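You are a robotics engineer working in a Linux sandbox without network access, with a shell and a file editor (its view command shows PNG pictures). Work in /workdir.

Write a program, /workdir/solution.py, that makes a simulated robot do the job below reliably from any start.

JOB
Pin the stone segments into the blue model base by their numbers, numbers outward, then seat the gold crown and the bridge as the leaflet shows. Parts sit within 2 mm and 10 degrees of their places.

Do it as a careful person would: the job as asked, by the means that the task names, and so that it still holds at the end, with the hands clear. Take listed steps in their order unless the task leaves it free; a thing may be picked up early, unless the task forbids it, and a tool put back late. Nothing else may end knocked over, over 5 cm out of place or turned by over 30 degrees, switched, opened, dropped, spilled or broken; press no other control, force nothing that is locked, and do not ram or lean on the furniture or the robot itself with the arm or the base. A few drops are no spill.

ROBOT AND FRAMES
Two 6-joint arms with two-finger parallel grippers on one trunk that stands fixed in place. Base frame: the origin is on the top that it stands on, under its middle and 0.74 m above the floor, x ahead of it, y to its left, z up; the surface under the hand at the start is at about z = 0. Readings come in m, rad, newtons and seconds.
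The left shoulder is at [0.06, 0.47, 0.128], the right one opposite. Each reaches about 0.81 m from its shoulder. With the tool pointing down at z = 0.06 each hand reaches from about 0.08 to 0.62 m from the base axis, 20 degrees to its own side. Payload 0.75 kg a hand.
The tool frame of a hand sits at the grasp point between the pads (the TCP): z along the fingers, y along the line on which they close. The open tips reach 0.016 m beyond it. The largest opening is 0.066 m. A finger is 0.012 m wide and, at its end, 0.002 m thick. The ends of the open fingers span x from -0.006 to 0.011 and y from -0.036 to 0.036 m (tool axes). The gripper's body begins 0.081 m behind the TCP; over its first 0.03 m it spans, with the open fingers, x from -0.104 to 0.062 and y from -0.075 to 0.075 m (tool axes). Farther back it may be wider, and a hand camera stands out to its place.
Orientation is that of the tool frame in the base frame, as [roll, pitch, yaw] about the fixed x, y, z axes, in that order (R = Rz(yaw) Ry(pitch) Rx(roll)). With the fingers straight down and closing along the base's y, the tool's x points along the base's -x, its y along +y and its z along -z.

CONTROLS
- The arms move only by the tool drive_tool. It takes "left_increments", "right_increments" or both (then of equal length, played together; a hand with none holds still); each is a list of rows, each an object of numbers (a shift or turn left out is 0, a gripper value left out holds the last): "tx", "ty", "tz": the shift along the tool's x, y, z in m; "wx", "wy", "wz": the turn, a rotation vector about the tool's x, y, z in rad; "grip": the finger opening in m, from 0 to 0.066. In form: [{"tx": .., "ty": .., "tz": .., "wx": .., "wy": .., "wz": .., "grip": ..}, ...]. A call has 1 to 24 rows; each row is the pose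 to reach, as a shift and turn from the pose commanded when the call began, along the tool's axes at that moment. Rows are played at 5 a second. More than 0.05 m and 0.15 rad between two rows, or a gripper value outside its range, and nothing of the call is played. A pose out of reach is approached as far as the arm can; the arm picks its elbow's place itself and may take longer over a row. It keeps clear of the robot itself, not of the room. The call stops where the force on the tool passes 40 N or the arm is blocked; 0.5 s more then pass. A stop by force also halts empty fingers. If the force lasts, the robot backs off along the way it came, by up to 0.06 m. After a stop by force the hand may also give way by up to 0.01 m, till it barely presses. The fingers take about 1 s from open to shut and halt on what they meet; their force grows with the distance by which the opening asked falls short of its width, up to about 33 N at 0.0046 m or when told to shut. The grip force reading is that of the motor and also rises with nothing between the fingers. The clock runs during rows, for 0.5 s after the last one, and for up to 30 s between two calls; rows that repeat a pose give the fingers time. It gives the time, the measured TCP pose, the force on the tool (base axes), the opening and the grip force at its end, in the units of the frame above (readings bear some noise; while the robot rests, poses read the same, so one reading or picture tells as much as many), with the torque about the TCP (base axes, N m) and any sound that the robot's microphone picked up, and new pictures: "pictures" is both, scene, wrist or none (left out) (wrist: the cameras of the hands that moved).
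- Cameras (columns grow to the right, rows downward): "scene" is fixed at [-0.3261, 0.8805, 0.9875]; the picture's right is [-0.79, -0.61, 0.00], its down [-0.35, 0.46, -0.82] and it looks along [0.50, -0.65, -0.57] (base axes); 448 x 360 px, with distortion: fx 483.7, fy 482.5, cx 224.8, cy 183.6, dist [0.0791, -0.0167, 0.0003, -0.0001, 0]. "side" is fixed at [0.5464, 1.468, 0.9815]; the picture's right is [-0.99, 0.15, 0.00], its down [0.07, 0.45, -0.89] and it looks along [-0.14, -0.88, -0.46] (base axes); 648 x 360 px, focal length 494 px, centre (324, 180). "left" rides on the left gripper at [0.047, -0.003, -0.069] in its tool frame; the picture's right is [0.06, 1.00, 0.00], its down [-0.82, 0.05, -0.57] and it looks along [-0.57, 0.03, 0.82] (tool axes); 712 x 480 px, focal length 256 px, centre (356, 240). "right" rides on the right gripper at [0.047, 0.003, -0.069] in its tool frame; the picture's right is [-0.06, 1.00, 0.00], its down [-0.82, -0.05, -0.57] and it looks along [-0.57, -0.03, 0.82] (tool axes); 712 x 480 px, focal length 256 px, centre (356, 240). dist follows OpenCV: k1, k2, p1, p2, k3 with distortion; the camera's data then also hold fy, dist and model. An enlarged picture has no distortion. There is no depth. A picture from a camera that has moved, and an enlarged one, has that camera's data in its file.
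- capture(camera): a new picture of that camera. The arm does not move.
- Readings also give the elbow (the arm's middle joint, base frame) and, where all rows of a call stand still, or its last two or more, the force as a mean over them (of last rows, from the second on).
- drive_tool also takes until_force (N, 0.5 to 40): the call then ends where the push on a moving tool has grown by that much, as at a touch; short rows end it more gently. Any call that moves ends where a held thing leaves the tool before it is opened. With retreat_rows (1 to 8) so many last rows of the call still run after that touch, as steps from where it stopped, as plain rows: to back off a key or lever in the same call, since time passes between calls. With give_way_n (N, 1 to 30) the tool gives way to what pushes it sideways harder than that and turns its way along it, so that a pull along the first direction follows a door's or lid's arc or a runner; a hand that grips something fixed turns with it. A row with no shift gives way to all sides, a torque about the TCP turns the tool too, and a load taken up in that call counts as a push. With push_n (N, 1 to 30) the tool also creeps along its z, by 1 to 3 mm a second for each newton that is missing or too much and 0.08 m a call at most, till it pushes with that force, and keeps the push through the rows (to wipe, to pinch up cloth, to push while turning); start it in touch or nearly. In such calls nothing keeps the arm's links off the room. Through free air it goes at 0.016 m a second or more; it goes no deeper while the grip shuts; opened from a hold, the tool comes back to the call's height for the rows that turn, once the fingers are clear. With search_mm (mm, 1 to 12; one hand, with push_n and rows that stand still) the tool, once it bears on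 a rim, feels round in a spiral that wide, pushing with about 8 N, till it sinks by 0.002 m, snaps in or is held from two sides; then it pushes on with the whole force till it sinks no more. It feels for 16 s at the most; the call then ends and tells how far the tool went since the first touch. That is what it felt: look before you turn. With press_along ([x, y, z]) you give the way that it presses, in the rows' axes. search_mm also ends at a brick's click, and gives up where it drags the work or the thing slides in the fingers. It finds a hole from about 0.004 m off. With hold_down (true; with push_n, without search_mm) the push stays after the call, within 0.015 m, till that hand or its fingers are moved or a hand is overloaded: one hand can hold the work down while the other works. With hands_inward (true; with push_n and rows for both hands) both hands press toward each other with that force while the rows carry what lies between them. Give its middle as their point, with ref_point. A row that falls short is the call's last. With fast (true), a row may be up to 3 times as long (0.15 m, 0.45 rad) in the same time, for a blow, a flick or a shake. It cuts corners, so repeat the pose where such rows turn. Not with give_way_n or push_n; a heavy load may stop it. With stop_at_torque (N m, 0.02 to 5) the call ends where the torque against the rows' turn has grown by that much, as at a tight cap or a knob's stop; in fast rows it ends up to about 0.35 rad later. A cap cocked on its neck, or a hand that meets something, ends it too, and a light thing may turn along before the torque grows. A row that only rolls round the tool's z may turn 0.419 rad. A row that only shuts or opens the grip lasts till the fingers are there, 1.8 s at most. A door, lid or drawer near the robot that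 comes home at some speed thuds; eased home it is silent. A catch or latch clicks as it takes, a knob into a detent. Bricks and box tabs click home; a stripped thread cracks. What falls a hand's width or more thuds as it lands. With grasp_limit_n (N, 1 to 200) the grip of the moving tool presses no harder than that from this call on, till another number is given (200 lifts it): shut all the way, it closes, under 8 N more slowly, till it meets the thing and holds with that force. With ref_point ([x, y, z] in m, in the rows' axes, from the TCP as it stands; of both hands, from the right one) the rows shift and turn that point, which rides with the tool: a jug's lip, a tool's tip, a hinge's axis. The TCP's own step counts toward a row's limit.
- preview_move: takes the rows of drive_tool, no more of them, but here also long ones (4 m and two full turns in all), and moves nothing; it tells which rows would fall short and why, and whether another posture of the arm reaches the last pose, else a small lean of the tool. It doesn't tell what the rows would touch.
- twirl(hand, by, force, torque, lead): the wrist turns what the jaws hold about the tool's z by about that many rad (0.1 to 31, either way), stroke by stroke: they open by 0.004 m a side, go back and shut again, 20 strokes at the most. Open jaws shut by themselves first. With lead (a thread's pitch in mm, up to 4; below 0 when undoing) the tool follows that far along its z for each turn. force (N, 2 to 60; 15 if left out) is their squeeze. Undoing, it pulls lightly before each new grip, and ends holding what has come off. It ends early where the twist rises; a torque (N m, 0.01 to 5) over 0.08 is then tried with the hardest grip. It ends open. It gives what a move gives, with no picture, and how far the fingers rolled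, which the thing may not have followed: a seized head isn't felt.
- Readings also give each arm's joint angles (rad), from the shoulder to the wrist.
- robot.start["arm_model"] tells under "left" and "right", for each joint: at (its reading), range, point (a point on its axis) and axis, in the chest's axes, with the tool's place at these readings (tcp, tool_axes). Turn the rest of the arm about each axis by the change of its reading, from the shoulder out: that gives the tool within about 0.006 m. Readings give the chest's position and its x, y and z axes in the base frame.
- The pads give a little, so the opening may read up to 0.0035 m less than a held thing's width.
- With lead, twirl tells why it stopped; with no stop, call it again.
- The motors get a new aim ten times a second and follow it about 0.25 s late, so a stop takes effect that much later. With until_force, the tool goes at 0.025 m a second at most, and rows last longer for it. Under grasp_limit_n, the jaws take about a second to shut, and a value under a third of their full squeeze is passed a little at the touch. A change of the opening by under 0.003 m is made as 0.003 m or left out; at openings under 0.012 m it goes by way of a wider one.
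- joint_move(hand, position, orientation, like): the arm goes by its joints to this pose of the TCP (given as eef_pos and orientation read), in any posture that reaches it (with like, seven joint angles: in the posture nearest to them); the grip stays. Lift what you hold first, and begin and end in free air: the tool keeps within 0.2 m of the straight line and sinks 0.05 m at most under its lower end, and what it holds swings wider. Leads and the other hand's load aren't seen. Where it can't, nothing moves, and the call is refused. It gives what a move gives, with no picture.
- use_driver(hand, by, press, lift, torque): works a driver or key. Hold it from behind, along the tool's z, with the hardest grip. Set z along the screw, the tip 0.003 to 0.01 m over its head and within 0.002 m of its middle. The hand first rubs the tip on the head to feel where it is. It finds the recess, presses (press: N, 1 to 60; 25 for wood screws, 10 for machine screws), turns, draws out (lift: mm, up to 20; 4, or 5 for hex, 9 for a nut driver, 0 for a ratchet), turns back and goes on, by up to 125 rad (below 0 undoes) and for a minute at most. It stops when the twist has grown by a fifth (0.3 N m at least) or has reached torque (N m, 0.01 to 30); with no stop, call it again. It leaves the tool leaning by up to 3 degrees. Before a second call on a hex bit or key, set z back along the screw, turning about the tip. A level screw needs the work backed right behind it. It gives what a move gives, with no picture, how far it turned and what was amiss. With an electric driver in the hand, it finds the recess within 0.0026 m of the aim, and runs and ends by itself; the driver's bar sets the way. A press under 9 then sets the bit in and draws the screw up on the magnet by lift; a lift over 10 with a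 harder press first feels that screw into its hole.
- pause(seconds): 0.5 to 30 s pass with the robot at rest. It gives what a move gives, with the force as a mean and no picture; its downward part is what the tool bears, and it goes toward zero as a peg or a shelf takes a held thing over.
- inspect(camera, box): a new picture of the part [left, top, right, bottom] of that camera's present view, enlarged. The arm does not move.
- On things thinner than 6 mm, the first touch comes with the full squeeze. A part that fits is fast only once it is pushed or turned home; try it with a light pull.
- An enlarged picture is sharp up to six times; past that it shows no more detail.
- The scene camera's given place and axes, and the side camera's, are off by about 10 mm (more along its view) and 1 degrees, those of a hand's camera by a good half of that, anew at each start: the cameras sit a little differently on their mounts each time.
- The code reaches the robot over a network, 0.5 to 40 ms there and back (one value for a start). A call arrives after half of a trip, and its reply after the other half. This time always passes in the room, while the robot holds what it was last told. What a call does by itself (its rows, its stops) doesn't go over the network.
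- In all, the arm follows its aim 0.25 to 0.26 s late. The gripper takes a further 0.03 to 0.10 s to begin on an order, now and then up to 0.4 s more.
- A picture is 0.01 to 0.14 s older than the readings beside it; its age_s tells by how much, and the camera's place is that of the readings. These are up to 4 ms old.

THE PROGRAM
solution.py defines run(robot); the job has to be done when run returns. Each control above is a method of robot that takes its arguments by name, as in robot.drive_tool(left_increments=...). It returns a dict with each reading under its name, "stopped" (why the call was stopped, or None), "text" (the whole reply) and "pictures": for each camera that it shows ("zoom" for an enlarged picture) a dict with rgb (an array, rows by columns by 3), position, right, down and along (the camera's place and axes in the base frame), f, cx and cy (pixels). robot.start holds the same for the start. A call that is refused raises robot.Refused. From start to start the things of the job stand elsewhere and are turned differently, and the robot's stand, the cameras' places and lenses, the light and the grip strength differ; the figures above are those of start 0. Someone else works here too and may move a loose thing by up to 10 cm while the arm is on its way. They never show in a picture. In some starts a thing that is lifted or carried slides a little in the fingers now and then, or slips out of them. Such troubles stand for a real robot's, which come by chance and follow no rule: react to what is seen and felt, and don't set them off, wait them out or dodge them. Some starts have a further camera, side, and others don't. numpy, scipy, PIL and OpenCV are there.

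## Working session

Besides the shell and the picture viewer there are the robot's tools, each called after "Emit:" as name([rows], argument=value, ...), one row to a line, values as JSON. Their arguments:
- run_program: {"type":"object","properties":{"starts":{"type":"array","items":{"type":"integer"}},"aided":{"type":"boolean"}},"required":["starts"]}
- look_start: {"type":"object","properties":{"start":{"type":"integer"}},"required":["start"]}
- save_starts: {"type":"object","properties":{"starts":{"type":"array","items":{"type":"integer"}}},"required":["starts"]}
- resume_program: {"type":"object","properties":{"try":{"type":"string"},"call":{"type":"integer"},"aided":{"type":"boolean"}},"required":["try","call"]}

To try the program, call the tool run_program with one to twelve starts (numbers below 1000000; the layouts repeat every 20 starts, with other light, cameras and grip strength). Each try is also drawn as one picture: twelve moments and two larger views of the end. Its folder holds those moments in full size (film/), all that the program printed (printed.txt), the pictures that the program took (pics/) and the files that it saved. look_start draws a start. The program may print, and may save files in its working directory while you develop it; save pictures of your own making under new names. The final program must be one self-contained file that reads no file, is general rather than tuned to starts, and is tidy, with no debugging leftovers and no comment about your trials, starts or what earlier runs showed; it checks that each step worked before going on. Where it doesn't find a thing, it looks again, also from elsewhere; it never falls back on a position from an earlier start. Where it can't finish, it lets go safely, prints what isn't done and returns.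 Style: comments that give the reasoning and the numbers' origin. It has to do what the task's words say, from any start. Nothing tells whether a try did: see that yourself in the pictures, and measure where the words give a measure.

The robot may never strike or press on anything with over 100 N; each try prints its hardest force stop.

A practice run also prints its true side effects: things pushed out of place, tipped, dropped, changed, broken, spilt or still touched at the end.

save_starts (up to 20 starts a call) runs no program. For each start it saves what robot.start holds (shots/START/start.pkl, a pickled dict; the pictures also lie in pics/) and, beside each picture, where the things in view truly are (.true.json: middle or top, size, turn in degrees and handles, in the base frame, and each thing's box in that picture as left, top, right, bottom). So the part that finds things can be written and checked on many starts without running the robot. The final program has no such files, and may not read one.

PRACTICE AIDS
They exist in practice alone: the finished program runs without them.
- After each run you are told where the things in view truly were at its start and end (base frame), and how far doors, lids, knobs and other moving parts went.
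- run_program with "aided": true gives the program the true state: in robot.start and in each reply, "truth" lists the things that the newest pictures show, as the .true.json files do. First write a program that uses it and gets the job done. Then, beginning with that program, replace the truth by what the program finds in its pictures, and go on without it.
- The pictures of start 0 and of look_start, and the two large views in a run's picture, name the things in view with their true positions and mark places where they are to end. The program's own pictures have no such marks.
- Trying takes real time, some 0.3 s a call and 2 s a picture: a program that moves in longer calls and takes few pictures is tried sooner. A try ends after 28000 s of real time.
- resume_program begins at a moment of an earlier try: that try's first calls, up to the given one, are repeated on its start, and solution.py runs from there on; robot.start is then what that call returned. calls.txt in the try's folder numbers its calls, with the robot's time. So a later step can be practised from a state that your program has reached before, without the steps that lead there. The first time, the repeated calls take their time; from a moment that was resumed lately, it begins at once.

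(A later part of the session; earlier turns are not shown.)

```bash
cd /workdir/dev/src; cat j_survey.py l_planning.py
```

```text
# ---------------------------------------------------------------------------
# Surveying the table in wide pictures
# ---------------------------------------------------------------------------

DIRECTIONS = np.array([np.cos(np.arange(24) * np.pi / 12), np.sin(np.arange(24) * np.pi / 12)])


def match_outlines(shape, poses, sightings):
    """Shifts each pose so that the shape's convex outline suits the pixels seen in some pictures.

    Returns the shifted poses and their root mean square misfits in metres.
    """
    poses = np.array(poses)
    heights = poses[:, 2, 3].copy()
    for _ in range(2):
        # The height is known to about 2 mm, where an outline's rim is good to 0.5 mm.
        rows, misses = [[0, 0, 0.25]], [0.25 * (heights - poses[:, 2, 3])[:, None]]
        middle = carry(poses, shape.middle).mean(0)
        for picture, pixels in sightings:
            scale = picture.scale_at(middle)
            reach = (picture.pixels(carry(poses, shape.corners)) @ DIRECTIONS).max(1)
            misses.append(((pixels @ DIRECTIONS).max(0) + 0.4 - reach) / scale)
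            rows += list(((picture.pixels(middle + MM * np.eye(3)) - picture.pixels(middle)) @ DIRECTIONS).T / (scale * MM))
        rows, misses = np.array(rows), np.hstack(misses)
        steps = misses @ np.linalg.pinv(rows).T
        poses[:, :3, 3] += steps
    return poses, np.sqrt(((misses - steps @ rows.T) ** 2).mean(1))


def rim_of(pixels):
    return cv2.convexHull(pixels.astype(np.float32))[:, 0]


def ground_area(picture, pixels, height):
    return cv2.contourArea(rim_of(picture.at_height(rim_of(pixels), height)[:, :2].clip(-1.5, 1.5)))


def covered(picture, things, grow=2):
    """The pixels that things take up."""
    mask = np.zeros(picture.size[::-1], bool)
    for thing in things:
        for loft in thing.shape.lofts:
            corners = carry(thing.pose, np.vstack([loft.outer_corners, loft.samples[:, :3]]))
            ahead = (corners - picture.eye) @ picture.pose[:3, 2] > 0.03
            if ahead.sum() > 2:
                mask |= outline_mask(picture, corners[ahead], grow)
    return mask


def find_base(colours, leaflets, seated=()):
    """The Fit of the base in a picture, else only the middle of what may be the base, else None."""
    picture, guess = colours.picture, None
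    blue = opened(colours.blue & ~covered(picture, leaflets))
    for pixels in regions(blue, 60)[:4]:
        middle = picture.at_height(pixels.mean(0), BASE_TOP)
        # The block's top has 56 square cm; the other model's blue frame lies beyond the mast.
        if not 15e-4 < ground_area(picture, pixels, BASE_TOP) < 110e-4 or middle[1] > 0.12:
            continue
        guess = middle if guess is None else guess
        poses, misfits = match_outlines(BLUE_BLOCK, shift(*middle) @ turn("z", np.arange(90) * 4 * DEG), [(picture, rim_of(pixels))])
        lowest = np.flatnonzero((misfits <= np.roll(misfits, 1)) & (misfits < np.roll(misfits, -1)))
        for pose in poses[lowest[np.argsort(misfits[lowest])][:3]]:
            fit = fit_edges(picture, model_with(seated), Fit(pose, spread((2 * MM, 2 * MM, 6 * MM), 2.5 * DEG)), [hand_in(picture)])
            # Fitted once more with hardly any prior, it tells what this picture alone shows.
            fit = fit_edges(picture, model_with(seated), Fit(fit.pose, spread(10 * MM, 5 * DEG)), [hand_in(picture)], fit.pose, 2)
            if fit.match > 0.8 and fit.count > 120:
                return fit
    return guess


def hand_in(picture):
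    return Thing(hand_shape(round(picture.opening, 3)), picture.hand)


def find_wall(views):
    """How far the table reaches to the right (its least y), less a margin."""
    sides = []
    for colours in views:
        ground = colours.picture.at_height(np.argwhere(opened(colours.table, 5))[:, ::-1], 0)
        sides += list(ground[(ground[:, 0] > 0.15) & (ground[:, 0] < 0.45), 1])
    sides = np.sort(sides)
    # The table goes on without a break; what lies beyond a gap is not table.
    thin = np.flatnonzero(sides[40:] - sides[:-40] > 6 * MM)
    thin = thin[sides[thin] < SHOULDER[1]]
    return sides[thin[-1] + 40 if len(thin) else 0] + 3 * MM


LEAFLET_WIDTH, LEAFLET_HEIGHT, LEAFLET_LEAN = 0.42, 0.27, 0.5     # an A3 sheet, 63 degrees steep


def leaflet_foot(colours, pixels):
    """The length and the pose (x away from the robot) of the edge on which a sheet stands."""
    rim = rim_of(colours.picture.at_height(pixels, 0)[:, :2].clip(-1.5, 1.5))
    rim = cv2.approxPolyDP(rim, 3 * MM, True)[:, 0]
    best = 0, None
    for start, end in zip(rim, np.roll(rim, -1, axis=0)):
        length = np.linalg.norm(end - start)
        pose = shift(*(start + end) / 2, 0) @ turn("z", np.arctan2(end[0] - start[0], start[1] - end[1]))
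        if pose[0, 0] > 0.7 and length > best[0] and pose[0, 3] < 0.7:
            before = colours.picture.pixels(carry(pose, np.linspace((-0.012, -length / 2, 0), (-0.012, length / 2, 0), 30)))
            if sample(colours.table.astype(np.float32), before[None]).mean() > 0.3:
                best = length, pose
    return best


def find_leaflets(views, margin):
    """The wedges that the large pale sheets take up."""
    sheets = []
    for colours in views:
        paper = cv2.morphologyEx(colours.pale.astype(np.uint8), cv2.MORPH_CLOSE, np.ones((5, 5), np.uint8))
        sheets += [(colours.picture, pixels, *leaflet_foot(colours, pixels)) for pixels in regions(opened(paper), 400)
                   if ground_area(colours.picture, pixels, 0) > 0.016]
    sheets.sort(key=lambda sheet: -sheet[2])
    leaflets = []
    while sheets and sheets[0][2] > 0.06:
        pose, span, others = sheets[0][3], np.zeros(2), []
        for sheet in sheets:
            eye, rays = carry(inverse(pose), sheet[0].eye), sheet[0].rays(sheet[1]) @ pose[:3, :3]
            slope = np.array([1, 0, -LEAFLET_LEAN])
            along = eye[1] - rays[:, 1] * (eye @ slope) / np.maximum(rays @ slope, 1e-3)
            wider = np.array([min(span[0], np.percentile(along, 0.5)), max(span[1], np.percentile(along, 99.5))])
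            if np.ptp(wider) < LEAFLET_WIDTH + 0.05 or sheet is sheets[0]:
                span = wider
            else:
                others.append(sheet)
        # What has not been seen of it may be on either side.
        span += np.array([-1, 1]) * max(LEAFLET_WIDTH - np.ptp(span), 0)
        profile = np.array([(0, 0), (LEAFLET_LEAN * LEAFLET_HEIGHT, LEAFLET_HEIGHT), (0.2, 0)])
        wedge = Loft([[(x / MM, y / MM, z / MM) for x, z in profile] for y in span], "white", spacing=30)
        leaflets.append(Thing(Shape([wedge]), pose, margin))
        sheets = others
    return leaflets


def same_bar(one, other):
    """Whether two racks or stands are one and the same, perhaps turned end for end."""
    return (one.shape is other.shape and np.linalg.norm(one.middle - other.middle) < 7 * MM
            and abs(one.pose[:3, 0] @ other.pose[:3, 1]) < 0.1)


class Plan:
    """A map of the table from above, in cells of a millimetre."""
    CORNER, SIZE = np.array([-0.08, -0.70]), (640, 900)

    def __init__(self, views, hiding, rim=2):
        self.views = views
        self.cells = np.stack(np.meshgrid(*map(np.arange, self.SIZE)), -1) * MM + self.CORNER
        self.clear = [colours.free & ~covered(colours.picture, hiding, rim) for colours in views]

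    def share(self, kind, height):
        """For each cell at a height, the share of the views that show a kind of colour; NaN if none see it."""
        points = np.dstack([self.cells, np.full(self.cells.shape[:2], height)])
        votes = voters = 0
        for colours, clear in zip(self.views, self.clear):
            pixels = colours.picture.pixels(points)
            near = np.linalg.norm(points - colours.picture.eye, axis=-1) < 0.5
            seen = sample(clear.astype(np.float32), pixels) * colours.picture.holds(pixels) * near
            votes, voters = votes + seen * sample(getattr(colours, kind).astype(np.float32), pixels), voters + seen
        return votes / np.where(voters > 0.5, voters, np.nan)

    def bars(self, kind, height):
        """The pose (x lengthwise), length and width of each patch of a colour at a height."""
        mask = cv2.morphologyEx((self.share(kind, height) > 0.6).astype(np.uint8), cv2.MORPH_CLOSE, np.ones((5, 5), np.uint8))
        for cells in regions(opened(mask, 7), 1200):
            middle, sides, angle = cv2.minAreaRect(cells.astype(np.float32))
            middle, angle = np.array(middle) * MM + self.CORNER, angle + 90 * (sides[0] < sides[1])
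            if middle[0] > 0.03:    # behind the mast, the table ends
                yield shift(*middle, height) @ turn("z", angle * DEG), max(sides) * MM, min(sides) * MM

    def racks(self):
        return [Thing(rack, pose) for pose, length, width in self.bars("pale", RACK_TOP) for rack in RACKS
                if abs(length - rack.length) < 14 * MM and abs(width - 40 * MM) < 10 * MM]

    def stands(self):
        return [Thing(STAND, shift(0, 0, -STAND_TOP) @ pose) for pose, length, width in self.bars("dark", STAND_TOP)
                if abs(length - 100 * MM) < 14 * MM and abs(width - 40 * MM) < 12 * MM]

    def updated(self, known, found):
        """The racks or stands that have been found, and the known ones that the fingers may have hidden."""
        new = [bar for bar in found if not any(same_bar(bar, old) for old in known)]
        return new + [old for old in known if not any(self.is_bare(carry(old.pose, (x, 0, 0))) for x in (-0.03, 0, 0.03))
                      and all(np.linalg.norm(old.middle - bar.middle) > 40 * MM for bar in new)]

    def spots(self, kind):
        """Where there are things of a part's colour ("warm" or "porcelain") and of about its size."""
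        found = []
        for colours, clear in zip(self.views, self.clear):
            picture = colours.picture
            for pixels in regions(cv2.dilate((getattr(colours, kind) & clear).astype(np.uint8), np.ones((3, 3), np.uint8)), 30):
                middle = picture.at_height(pixels.mean(0), 12 * MM)
                area = len(pixels) / picture.scale_at(middle) ** 2
                slant = np.linalg.norm((middle - picture.eye)[:2]) / picture.eye[2]
                red, blue = (np.median(tint[pixels[:, 1], pixels[:, 0]]) for tint in (colours.red, colours.blueness))
                if 0.6e-4 < area < 16e-4 and slant < 1.3 and red < 0.6 and blue < -0.05:
                    found.append((slant, middle))
        spots = []
        # The steepest view places a thing best; in a slanting one it shifts with its height.
        for slant, middle in sorted(found, key=lambda spot: spot[0]):
            if all(np.linalg.norm(middle - other) > (14 + 14 * slant) * MM for other in spots):
                spots.append(middle)
        return spots

    @cached_property
    def table(self):
        return self.share("table", 0)

    def is_bare(self, point):
        column, row = np.clip((point[:2] - self.CORNER) / MM, 3, np.subtract(self.SIZE, 4)).astype(int)
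        return self.table[row - 3:row + 4, column - 3:column + 4].mean() > 0.8

    def ground(self):
        """What else lies about, as Things, and a few points with much bare table round them."""
        clutter = []
        for cells in regions(opened(self.table < 0.3, 5), 100):
            rim = cv2.approxPolyDP(rim_of(cells), 1.0, True)[:, 0] + self.CORNER / MM
            # The other loose things are up to 16 mm high; what lies beyond the table's edge doesn't count.
            if len(rim) > 2 and np.ptp(rim, axis=0).max() < 200:
                clutter.append(Thing(Shape([Loft([[(x, y, z) for x, y in rim] for z in (0, 17)], "black", spacing=50)]), np.eye(4), MM))
        room = cv2.distanceTransform((cv2.blur(np.nan_to_num(self.table), (5, 5)) > 0.6).astype(np.uint8), cv2.DIST_L2, 5) * MM
        # The hand can lean every way where it is about 0.35 m from the shoulder.
        reach = np.linalg.norm(self.cells - SHOULDER[:2], axis=-1)
        by_mast = np.maximum(0.22 - np.linalg.norm(self.cells, axis=-1), 0)
        worth, points = np.minimum(room, 0.06) - 0.2 * abs(reach - 0.35) - by_mast - (room < 0.025) - (self.cells[..., 1] > 0.1), []
        while len(points) < 3 and worth.max() > -0.5:
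            points.append(self.cells.reshape(-1, 2)[worth.argmax()])
            worth -= np.linalg.norm(self.cells - points[-1], axis=-1) < 0.08
        return clutter, np.array(points)


# ---------------------------------------------------------------------------
# Choosing grips, and places at which to change them
# ---------------------------------------------------------------------------

HOVER = 30 * MM         # lifts a pin, or the fingertips, clear of the tallest teeth
SPARE_OPENING = 9 * MM  # of the fingers round a part; in the crowded arch, half of it
SQUEEZE = 1.2 * MM      # by which the opening reads less than the width of a held part


@dataclass
class Grips:
    """Poses of the hand in a part's axes, the part's width in each, and how poorly each holds."""
    poses: np.ndarray
    widths: np.ndarray
    costs: np.ndarray

    def __add__(self, other):
        return Grips(*(np.concatenate([getattr(self, key), getattr(other, key)]) for key in ("poses", "widths", "costs")))


def faces_to_pinch(name):
    """Pairs of faces (mm): the turn from y to across them, their middle, half sizes and distance, and a cost."""
    if name in SEGMENTS:
        (_, _, left), (x, _, right) = CUTS[name]
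        inner, ends = x + PROFILE[0][0] * np.sin(right * DEG), PARTS[name].lofts[0].corners[:, 0] / MM
        # The cut faces can't be held once there is a neighbour. The more they slant, the less
        # they hold, and the nearer the pads have to be to their outer edges.
        slant = left - right
        return [(0, (0, 0, 5.5), (inner, 5.5), 16.2, 0),
                (90, ((ends.min() + ends.max()) / 2, slant / 12, 7), (7 - slant / 30, 7), np.ptp(ends), 0.7 + slant / 22)]
    middle, length = PARTS[name].middle / MM, np.ptp(PARTS[name].corners[:, 0]) / MM
    return [(0, (0, 0, 3.2), (4, 2.5), 10.6, 0), (90, (*middle[:2], 3.2), (4, 2.5), length, 0.5)]


@lru_cache(maxsize=None)
def grips_for(name):
    """Grips from all round each pair of faces, with the fingertips well on them."""
    pitches = np.array([0, 12, 25, 35, 42, 48, 55, 65, 78, 90, 115, 132, 138, 155]) * DEG
    pitches = np.r_[pitches, -pitches[1:], np.pi] if name in COVERS else np.r_[pitches[:11], -pitches[1:11]]
    # The hand may stop a millimetre or two short, so what counts is the strip just behind the tips.
    pad = FINGER_TIP + np.array([(x, 0, z) for x in np.linspace(-5.5, 5.5, 7) for z in (0, -1.5, -3)]) * MM
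    poses, widths, costs = [], [], []
    for angle, middle, halves, width, cost in faces_to_pinch(name):
        faces = shift(*np.multiply(middle, MM)) @ turn("z", angle * DEG)
        for flip, pitch, x, z in product((0, np.pi), pitches, np.arange(-3, 4), (-0.25, 0.3)):
            hand = shift(x * MM, 0, z * halves[1] * MM) @ turn("z", flip) @ turn("y", pitch) @ FINGERS_DOWN @ shift(*-FINGER_TIP)
            share = np.clip((halves - abs(carry(hand, pad)[:, ::2]) / MM) / 1.5 + 0.5, 0, 1).prod(1).mean()
            if share > 0.36:
                poses.append(faces @ hand)
                widths.append(width * MM)
                costs.append(cost + 1.5 * (1 - share) + 0.08 * abs(x))
    return Grips(np.array(poses), np.array(widths), np.array(costs)) + grips_by_ends(name)


def grips_by_ends(name):
    """Grips on a part's top and its lowest end, only good for moving it from where no other grip has room."""
    low, high = PARTS[name].corners[:, 2].min(), PARTS[name].corners[:, 2].max()
    ends = shift(0, 0, (low + high) / 2) @ turn("x", np.pi / 2)
    pitch, flip, x, z = np.array(list(product(np.arange(24) * 15 * DEG, (0, np.pi), (-3, 0, 3), (1.8, 3.5)))).T
    poses = ends @ turn("y", pitch) @ turn("z", flip) @ FINGERS_DOWN
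    # The farther the tips get past the part's axis, the better.
    poses[:, :3, 3] = ends[:3, 3] + np.einsum("nij,nj->ni", poses[:, :3, :3], np.column_stack([x, 0 * x, z]) * MM - FINGER_TIP)
    return Grips(poses, np.full(len(poses), high - low), 4.4 + 0.1 * abs(x) - 0.35 * z)


def raised(hand, height):
    """The hand drawn up and away between its fingers' planes."""
    across = hand[..., :3, 1]
    moved = np.array(hand)
    moved[..., :3, 3] += height * unit(np.array([0, 0, 1]) - across * across[..., 2:])
    return moved


def room_to_work(mover, hand, width, spare, ignore):
    """The room for a hand to come down to a pose and leave it, shut on a part or opened."""
    joints = joints_for(np.array([raised(hand, height) for height in (0, 5 * MM, 13 * MM, HOVER)]))
    return min(mover.room(joints, opening, ignore, loaded=False) for opening in (width - SQUEEZE, width + spare))


@dataclass(eq=False)
class Place:
    """A pose for a part, on the table or in the axes of the Thing that holds it there."""
    local: np.ndarray
    holder: Thing = None
    depth: float = 0.0      # how far the pin or the stump goes in
    slack: float = 0.0      # how far above it the part may be let go

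    @property
    def pose(self):
        return self.local if self.holder is None else self.holder.pose @ self.local

    @property
    def poised(self):
        """The height from which a part is aimed: a pin just over its slot, a cap just over the teeth beside it."""
        return max(self.depth + 1.8 * MM, 9 * MM)

    @property
    def approach(self):
        """The height at which a part arrives: a pin has to pass over the teeth, too."""
        return HOVER + 2 * self.slack


class Route:
    """The cheapest way of a part to its seat, through up to two stops at which the grip is changed.

    The costs of each grip at each place begin as hopeful ones, from the arm's posture alone.
    Only those on the best route are checked for room, until that route stays the best.
    """
    STOP_COST = 3.0

    def __init__(self, mover, grips, start, seats, stops, ignore, leeway):
        """Without a start (a Place), the part is in the hand by the last of the grips.

        The leeway is how much of the margins round things may be used up.
        """
        self.mover, self.grips, self.start, self.ignore, self.leeway = mover, grips, start, ignore, leeway
        self.places = seats + stops + ([start] if start else [])
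        self.seats, self.stops = np.arange(len(seats)), len(seats) + np.arange(len(stops))
        poses = np.array([shift(0, 0, place.slack) @ place.pose for place in self.places])
        self.hands = poses[:, None] @ grips.poses
        self.costs = np.full(self.hands.shape[:2], np.inf)
        # Leant by over 60 degrees, the hand's body would meet the table.
        upright = self.hands[..., 2, 2] < -0.5
        self.costs[upright] = self.posture_costs(self.hands[upright])
        self.checks = np.zeros(self.costs.shape, int)

    def posture_costs(self, hands):
        joints, above = joints_for(hands), joints_for(raised(hands, HOVER + 8 * MM))
        corners = hand_points(0.022)[ConvexHull(hand_points(0.022)).vertices]
        height = (hands[:, 2, :3] @ corners.T + hands[:, 2, 3:] + allowance(corners)).min(1) - TABLE_MARGIN
        # Within 0.12 m of the shoulder's axis, the robot may or may not let the fingers' rail pass.
        inmost = np.linalg.norm(carry(hands, HAND_BODY[0].corners)[..., :2] - SHOULDER[:2], axis=-1).min(1)
        usable = self.mover.possible(joints) & self.mover.possible(above) & (height > -0.5 * MM)
        spare = np.minimum(joints - JOINT_LOW, JOINT_HIGH - joints).min(1)
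        costs = (0.6 * np.arccos(-hands[:, 2, 2].clip(-1, 1)) ** 3 + 4 * np.maximum(0.2 - spare, 0)
                 + 50 * np.maximum(0.12 - inmost, 0) + 1.5 * self.mover.failures_near(above))
        return np.where(usable, costs, np.inf)

    def check(self, place, grip):
        """Adds the cost of tight room to a grip at a place; the second time, it asks the robot."""
        hand = self.hands[place, grip]
        self.checks[place, grip] += 1
        if self.checks[place, grip] == 1:
            spare = SPARE_OPENING / 2 if place in self.seats or self.leeway > MM else SPARE_OPENING
            room = room_to_work(self.mover, hand, self.grips.widths[grip], spare, self.ignore)
            self.costs[place, grip] += 0.8 * max(1 - room / MM, 0) ** 1.5 if room > -self.leeway else np.inf
            hopeless = room < -self.leeway - 6 * MM
        else:
            hopeless = not self.mover.is_allowed(hand, 12 * MM - 3 * self.leeway)
        if hopeless:    # then moving the fingertips a little won't help
            self.costs[place, abs(self.grips.poses[:, :3, :3] - self.grips.poses[grip, :3, :3]).max((1, 2)) < 1e-6] = np.inf

    def cheapest(self):
        """The cost of the best route by the costs so far, and its steps: (place, grip) to take and to put."""
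        taking = self.costs + self.grips.costs
        seat = self.seats[self.costs[self.seats].argmin(0)]
        onward, stages = self.costs[self.seats].min(0), []
        for _ in range(2 if len(self.stops) else 0):
            totals = taking[self.stops] + onward
            via = self.costs[self.stops] + totals.min(1)[:, None] + self.STOP_COST
            stages.append((via.min(0) < onward, via.argmin(0), totals.argmin(1)))
            onward = np.minimum(onward, via.min(0))
        if self.start:
            grip = np.argmin(taking[-1] + onward)
            cost, steps = taking[-1, grip] + onward[grip], [(len(self.places) - 1, grip)]
        else:
            grip, cost, steps = len(onward) - 1, onward[-1], []
        for stopping, stop_for, grip_from in reversed(stages):
            if stopping[grip]:
                stop = stop_for[grip]
                steps += [(self.stops[stop], grip), (self.stops[stop], grip_from[stop])]
                grip = grip_from[stop]
        return cost, steps + [(seat[grip], grip)]

    def first_step(self, limit):
        """The cost of the best route, if below a limit, the number of its first grip and the Place to put the part."""
        for _ in range(2500):
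            cost, steps = self.cheapest()
            if not cost < limit:
                break
            least = min(self.checks[step] for step in steps)
            if least == 2:
                place, grip = steps[1 if self.start else 0]
                return cost, grip, self.places[place]
            for step in steps:
                if self.checks[step] == least:
                    self.check(*step)
        return np.inf, None, None
```

```bash
cd /workdir/dev/src; cat m_scout.py
```

```text
# ---------------------------------------------------------------------------
# Keeping track of where everything is
# ---------------------------------------------------------------------------

@dataclass(eq=False)
class Part(Thing):
    holder: Thing = None    # the base, a rack or the stand, if it sits in one


SPOT = Shape([Loft([circle(18, z) for z in (0, 36)], "stone", spacing=50)])     # holds any part, however it lies
LEVEL = (0.3 * DEG, 0.3 * DEG)      # how well the calibration tells the level


class Scene:
    """What is known to be on the table."""

    def __init__(self):
        self.wall = SHOULDER[1] - FOOT_RADIUS
        self.base = None
        self.leaflets, self.racks, self.stands, self.clutter = [], [], [], []
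        self.parts = {}     # by name; not the one in the hand
        self.spots = []     # what looks like a part but has no name yet
        self.free = np.zeros((0, 2))    # points with bare table all round

    @property
    def solids(self):
        """The things whose shapes are known."""
        return ([self.base] if self.base else []) + self.racks + self.stands + list(self.parts.values())

    @property
    def things(self):
        return self.solids + self.leaflets + self.spots + self.clutter

    @property
    def seated(self):
        return tuple(name for name in PARTS if name in self.parts and self.parts[name].holder is self.base)

    @property
    def model(self):
        """The base and the parts in it."""
        return [self.base] + [self.parts[name] for name in self.seated]

    def move(self, thing, pose):
        """Gives a thing a new pose, with all that sits in it."""
        for part in self.parts.values():
            if part.holder is thing:
                part.pose = pose @ inverse(thing.pose) @ part.pose
        thing.pose = pose

    def level_at(self, point):
        """The height of what a loose part would rest on at a point."""
        plumb = np.array([(*point[:2], z) for z in np.arange(0.5, 32) * MM])
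        inside = np.min([thing.distances(plumb, 1.0) for thing in [self.base] + self.racks + self.stands], axis=0) < 0
        return plumb[inside, 2].max(initial=0.0)

    def sockets(self, name):
        """The poses in which a part may sit in the base or a rack."""
        slots = [(self.base, SLOTS.values())] + [(rack, rack.shape.slots) for rack in self.racks]
        return [holder.pose @ slot @ turn("z", half) for half in (0, np.pi)
                for holder, each in (slots if name in SEGMENTS else [(self.base, [ON_BASE[name]])]) for slot in each]

    def holder_of(self, name, pose):
        """The base if a part is in its seat, else the rack that it stands in, if any."""
        distance, angle = error_of(name, pose, self.base.pose @ ON_BASE[name])
        if distance < 4 * MM and angle < 10 * DEG:
            return self.base
        return next((rack for rack in self.racks if pose[2, 2] > 0.95 and rack.distances(pose[None, :3, 3], 1.0)[0] < 3 * MM), None)


def around(point, reach):
    return point + reach * np.vstack([np.eye(3), -np.eye(3)])


class Scout:
    """Looks about with the hand camera, and keeps the Scene up to date."""

    def __init__(self, mover):
        self.mover, self.arm, self.scene = mover, mover.arm, mover.scene
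        self.tint = None
        self.overviews = []

    def colours(self, picture):
        return Colours(picture, self.tint)

    def locate_base(self):
        """Looks over the table from above until something like the base shows; returns its middle."""
        for x, y, z, yaw, pitch in ((0.27, -0.27, 0.27, 0, 0.15), (0.27, -0.15, 0.27, 0, 0.0), (0.22, -0.22, 0.22, 0.3, 0.5),
                                    (0.28, -0.36, 0.26, 0, 0.2), (0.26, -0.05, 0.26, 0, 0.3)):
            self.mover.travel(shift(x, y, z) @ turn("z", yaw) @ turn("y", pitch) @ FINGERS_DOWN)
            picture = self.arm.look()
            self.overviews.append(picture)
            if self.tint is None:
                self.tint = table_tint(picture)
            # Before the calibration, places may be 25 mm off.
            self.scene.leaflets = find_leaflets([self.colours(view) for view in self.overviews], 25 * MM)
            found = find_base(self.colours(picture), self.scene.leaflets)
            if found is not None and self.scene.leaflets:
                return found.pose[:3, 3] if isinstance(found, Fit) else found
        raise Trouble("the base was not found")

    def view_fingers(self, middle):
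        """Two Fits of the hand in the camera's axes; where the ground behind is too dark, it moves on."""
        views = []
        for count, opening in enumerate((0.022, 0.046, 0.03, 0.056, 0.016, 0.04)):
            self.arm.set_grip(opening)
            fit = find_fingers(self.arm)
            if fit:
                views.append(fit)
                self.arm.camera = inverse(fit.pose)
            elif count:
                self.mover.look_from(middle + (0, 0, 0.05), sight_line(2.4 * count, 0.3), 0.2)
            if len(views) == 2:
                return views
        raise Trouble("the fingers could not be made out")

    def calibrate(self):
        """Looks at the fingers, and at the base from all round, until the views agree."""
        arm, mover = self.arm, self.mover
        middle = self.locate_base()
        finger_views, base_views, base = self.view_fingers(middle), [], None
        arm.set_grip(WIDE_OPEN)
        # Each view bends the joints differently: yaw of the hand, its lean, and the camera's distance.
        for count, (yaw, pitch, roll, distance) in enumerate(3 * [
                (0, 0.2, 0, 0.2), (1.2, -0.3, 0.2, 0.17), (2.4, 0.3, 0, 0.17), (0, 0.75, 0.3, 0.24), (0, -0.35, 0, 0.17),
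                (-1.2, -0.3, -0.2, 0.17), (-2.4, 0.3, 0, 0.17), (-1.3, 0.5, 0.4, 0.2)]):
            pose = turn("z", bearing(middle) + yaw) @ turn("y", pitch) @ turn("x", roll) @ FINGERS_DOWN
            pose[:3, 3] = middle - pose[:3, :3] @ (arm.camera[:3, 3] + distance * np.array([-0.25, 0, 0.97]))
            if mover.room(joints_for(pose)) < 12 * MM or mover.lowest(pose) < 0.07:
                continue
            try:
                mover.travel(pose)
            except NoWay:
                continue
            picture = arm.look(middle + circle(0.06 if len(base_views) > 2 else 0.075, 0))
            fit = find_base(self.colours(picture), self.scene.leaflets)
            if not isinstance(fit, Fit):
                middle = self.locate_base() if fit is None else fit
                continue
            if len(base_views) > 2 and np.linalg.norm((fit.pose - base)[:2, 3]) > 12 * MM:
                base_views = []     # it has been moved
            base_views.append((picture.reading, seen_from(picture.pose, fit)))
            base, misfits = calibrate(arm, finger_views, base_views, fit.pose)
            middle = base[:3, 3]
            if count >= 6 and (misfits < 6).sum() >= 5:
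                self.scene.base = Thing(BASE, base)
                dev("calibrated", misfits.round(1))  # dev
                return
        raise Trouble("the views of the base do not agree")

    def wide_views(self, twist):
        """The Colours of wide pictures that cover the table between them."""
        arm, mover = self.arm, self.mover
        for x, y in ((0.3, -0.45), (0.36, -0.2), (0.33, 0.0), (0.14, -0.06), (0.06, -0.22)):
            for x_less, pitch in product((0, 0.03, 0.06), (0.15, 0.4, -0.1, 0.65)):
                pose = turn("y", pitch) @ turn("z", twist) @ FINGERS_DOWN
                pose[:3, 3] = (x - x_less, y, 0) - pose[:3, :3] @ (arm.camera[:3, 3] + 0.29 * np.array([-0.12, 0, 0.99]))
                if mover.room(joints_for(pose)) > 10 * MM:
                    with suppress(NoWay):
                        mover.travel(pose)
                        mover.open_wide()
                        self.overviews.append(arm.look())
                        break
        if len(self.overviews) < 3:
            raise Trouble("the table can't be overlooked from here")
        pictures, self.overviews = self.overviews, []
        for picture in pictures:    # some may date from before the calibration
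            picture.pose, picture.hand = arm.camera_pose(picture.reading), link_poses(picture.reading + arm.offsets)[3]
        return [self.colours(picture) for picture in pictures]

    def follow_base(self, views):
        """Looks at the base from above: where it was, and else wherever the views show its colour."""
        scene = self.scene
        for view in [None] + views:
            found = find_base(view, scene.leaflets, scene.seated) if view else scene.base.pose[:3, 3]
            with suppress(NoWay, Lost):
                if found is not None:
                    middle = found.pose[:3, 3] if isinstance(found, Fit) else found
                    self.mover.look_from(middle, sight_line(bearing(middle), 0.15), 0.18, scene.model)
                    if view:
                        found = find_base(self.colours(self.arm.look(middle + circle(0.075, 0))), scene.leaflets, scene.seated)
                        if isinstance(found, Fit):
                            scene.move(scene.base, shift(*found.pose[:2, 3], BASE_TOP) @ turn("z", heading(found.pose)))
                    return self.measure(scene.base, spread(2.5 * MM, (*LEVEL, 2 * DEG)))
        raise Trouble("the base was not found")

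    def survey(self, views):
        """Maps the table anew; parts are taken to lie where they did, unless the table is bare there."""
        scene = self.scene
        scene.leaflets = find_leaflets(views, 6 * MM) or scene.leaflets
        scene.wall = min(find_wall(views), SHOULDER[1] - FOOT_RADIUS)
        self.follow_base(views)
        plan = Plan(views, scene.leaflets + OWN_PARTS + scene.model)
        scene.racks, scene.stands = plan.updated(scene.racks, plan.racks()), plan.updated(scene.stands, plan.stands())
        scene.parts = {name: part for name, part in scene.parts.items()
                       if (part.holder in scene.solids if part.holder else not plan.is_bare(part.middle))}
        scene.spots = []
        self.mark_spots(views, "warm")
        self.map_ground(views)
        dev("survey", len(scene.racks), len(scene.stands), len(scene.spots), len(scene.clutter), len(scene.free), round(scene.wall, 3))  # dev

    def mark_spots(self, views, kind):
        scene = self.scene
        spots = Plan(views, scene.leaflets + OWN_PARTS + list(scene.parts.values()), rim=4).spots(kind)
        # The other job's parts lie beyond y = 0.2.
        scene.spots += [Thing(SPOT, shift(*spot[:2], scene.level_at(spot))) for spot in spots if spot[1] < 0.2]

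    def map_ground(self, views):
        scene = self.scene
        scene.clutter, scene.free = Plan(views, OWN_PARTS + scene.solids + scene.leaflets + scene.spots).ground()

    def view_of(self, middle, reach, subjects):
        """A close View, from where the hand is, of the things at a point."""
        picture = self.arm.look(around(middle, reach))
        return View(self.colours(picture), [thing for thing in self.scene.solids if thing not in subjects])

    def guesses_at(self, spot, names):
        """Looks at a spot from above, then at what seems to be its number, until one guess stands out."""
        scene, views, guesses = self.scene, [], []
        level = spot.pose[2, 3]
        middle, sight = spot.pose[:3, 3] + (0, 0, 12 * MM), sight_line(bearing(spot.middle), 0.2)
        for aside in (0.25, -0.6, 0.9, 2.5):
            try:
                self.mover.look_from(middle, sight, 0.12, [spot])
            except NoWay:
                break
            views.append(self.view_of(middle, (24 if guesses else 32) * MM, []))
            for leaning in (False, True):
                if not guesses or np.mean(guesses[0].matches) < 0.8:
                    guesses += first_guesses(views[0], names, middle, level, scene.sockets, leaning)
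                if not guesses:
                    return []
                guesses = best_guesses(guesses, views, names)
            best = guesses[0]
            lead = best.score - max([guess.score for guess in guesses[1:]], default=-np.inf)
            dev(" view", best.name, np.round(best.matches, 2), round(best.score), round(min(lead, 999)), best.read)  # dev
            if len(views) > 1 and (lead > (25 if best.read else 60) or np.mean(best.matches) < 0.6):
                break
            middle, outward = carry(best.fit.pose, PARTS[best.name].middle), best.fit.pose[:3, 1]
            sight = sight_line(np.arctan2(-outward[1], -outward[0]) + aside, 0.9 if outward[2] < 0.7 else 0.5)
        return [guess for guess in guesses if np.mean(guess.matches) > 0.72]

    def name_spots(self, names):
        """Turns spots into the named parts. Those whose numbers were read have the first claim to their names."""
        scene = self.scene
        found = [(spot, self.guesses_at(spot, names)) for spot in sorted(scene.spots, key=lambda spot: bearing(spot.middle))]
        for spot, guesses in sorted((pair for pair in found if pair[1]), key=lambda pair: (not pair[1][0].read, -np.mean(pair[1][0].matches))):
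            guess = next((guess for guess in guesses if guess.name not in scene.parts), None)
            if guess:
                part = Part(PARTS[guess.name], guess.fit.pose, holder=scene.holder_of(guess.name, guess.fit.pose))
                # One part may have shown as two spots.
                if all(np.linalg.norm(part.middle - other.middle) > 5 * MM for other in scene.parts.values()):
                    scene.parts[guess.name] = part
                scene.spots.remove(spot)

    def find_caps(self, stand, names):
        """Finds out which way round the stand is, and what sits on it."""
        scene, ways = self.scene, []
        self.mover.look_from(stand.middle, sight_line(bearing(stand.middle), 0.35), 0.14, [stand] + scene.spots)
        view = self.view_of(stand.middle, 48 * MM, [stand])
        for half in (0, np.pi):
            fit = fit_edges(view.picture, STAND, Fit(stand.pose @ turn("z", half), spread(2.5 * MM, (0.3 * DEG, 0.3 * DEG, 2 * DEG))), view.blockers)
            caps = [Guess(name, Fit(fit.pose @ ON_STAND[name], spread(0.8 * MM, 2 * DEG))).weigh([view])
                    for name in COVERS if name in names]
            ways.append((sum(cap.score for cap in caps) + 200 * fit.match, fit, caps))
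        _, fit, caps = max(ways, key=lambda way: way[0])
        dev("stand", round(fit.match, 2), [round(way[0]) for way in ways], [(cap.name, round(cap.fit.match, 2), round(cap.score)) for cap in caps])  # dev
        scene.move(stand, fit.pose)
        for cap in caps:
            if cap.fit.match > 0.7 and cap.score > -30:
                scene.parts[cap.name] = Part(PARTS[cap.name], cap.fit.pose, holder=stand)
                scene.spots = [spot for spot in scene.spots if np.linalg.norm((spot.middle - cap.fit.pose[:3, 3])[:2]) > 20 * MM]

    def explore(self, twist, held):
        """Maps the table, and finds the parts that are neither known nor held."""
        scene = self.scene

        def missing():
            return [name for name in PARTS if name not in scene.parts and name != held]

        views = self.wide_views(twist)
        self.survey(views)
        for stand in scene.stands:
            if any(name in COVERS for name in missing()):
                with suppress(NoWay):
                    self.find_caps(stand, missing())
        if "bridge" in missing():
            self.mark_spots(views, "porcelain")
        if missing():
            self.name_spots(missing())
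        if scene.spots and not missing():
            scene.spots = []
            self.map_ground(views)

    def sighting(self, shape, prior, blockers):
        """Fits a shape to a new picture, taken from where the hand is."""
        picture = self.arm.look(carry(prior.pose, shape.middle + 1.1 * (shape.corners - shape.middle) + 3 * MM * unit(shape.corners - shape.middle)))
        blockers = [hand_in(picture)] + [thing for thing in blockers if in_sight(picture, thing)]
        fit = fit_edges(picture, shape, prior, blockers)
        devfit(picture, shape, prior, fit, blockers)  # dev
        return fit

    def measure(self, thing, doubt, apart=()):
        """Corrects a thing's pose as seen from here, which cancels what the calibration leaves.

        The base is seen as one with the parts in it, but for those that are to be kept apart.
        """
        scene, shape, whole = self.scene, thing.shape, [thing]
        if thing is scene.base:
            seated = tuple(name for name in scene.seated if scene.parts[name] not in apart)
            shape, whole = model_with(seated), whole + [scene.parts[name] for name in seated]
        prior = Fit(thing.pose if isinstance(thing, Part) else levelled(thing.pose), doubt)
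        fit = self.sighting(shape, prior, [other for other in {*scene.solids, *apart} if other not in whole])
        # In a wrong place, under 0.4 of the base's edges are found, and up to 0.65 of a small part's.
        if fit.match < (0.55 if thing is scene.base else 0.7):
            raise Lost(thing)
        scene.move(thing, fit.pose)

    def height_in_seat(self, name):
        """Looks from outside at a part in the base, and tells how much too high it stands."""
        scene, part = self.scene, self.scene.parts[name]
        inward = heading(scene.base.pose @ ON_BASE[name]) - np.pi / 2
        for aside in (0.0, -0.7, 0.7):
            sight = sight_line(inward + aside, 0.9)
            way = part.middle - self.arm.camera_pose(self.arm.reading)[:3, 3]
            if aside or unit(way) @ sight < 0.85 or np.linalg.norm(way) > 0.16:
                self.mover.look_from(part.middle, sight, 0.12, scene.model)
            self.mover.open_wide()
            self.measure(scene.base, spread(1.5 * MM, (*LEVEL, 1 * DEG)), [part])
            seat = scene.base.pose @ ON_BASE[name]
            view = self.view_of(part.middle, part.shape.radius + 3 * MM, [part])
            # On its pin or stump it can only be too high, and that shows well from the side.
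            fits = [fit_edges(view.picture, part.shape, Fit(shift(0, 0, z * MM) @ seat, spread(np.array([0.4, 0.4, 1.2]) * MM, 2 * DEG)), view.blockers)
                    for z in (0, 2, 4, 6)]
            fit = max(fits, key=lambda fit: fit.match)
            error = inverse(seat) @ fit.pose
            digit = view.digit_match(name, fit.pose) if name in SEGMENTS else None
            devfit(view.picture, part.shape, Fit(seat, fit.cov), fit, view.blockers)  # dev
            dev("  check", name, "m%.2f" % fit.match, fmt(error), digit and round(float(digit), 2))  # dev
            # The job allows 2 mm and 10 degrees; the rest is for what a picture may err by.
            if (fit.match > 0.72 and np.linalg.norm(error[:2, 3]) < 1.4 * MM and gap_between(seat, fit.pose)[1] < 7 * DEG
                    and (digit is None or digit > 0.66)):
                # What seems a shift outward is a wrong distance along the line of sight.
                line = carry(inverse(seat), view.picture.eye)
                return error[2, 3] - error[1, 3] * line[2] / line[1]
        raise Lost(part)
```

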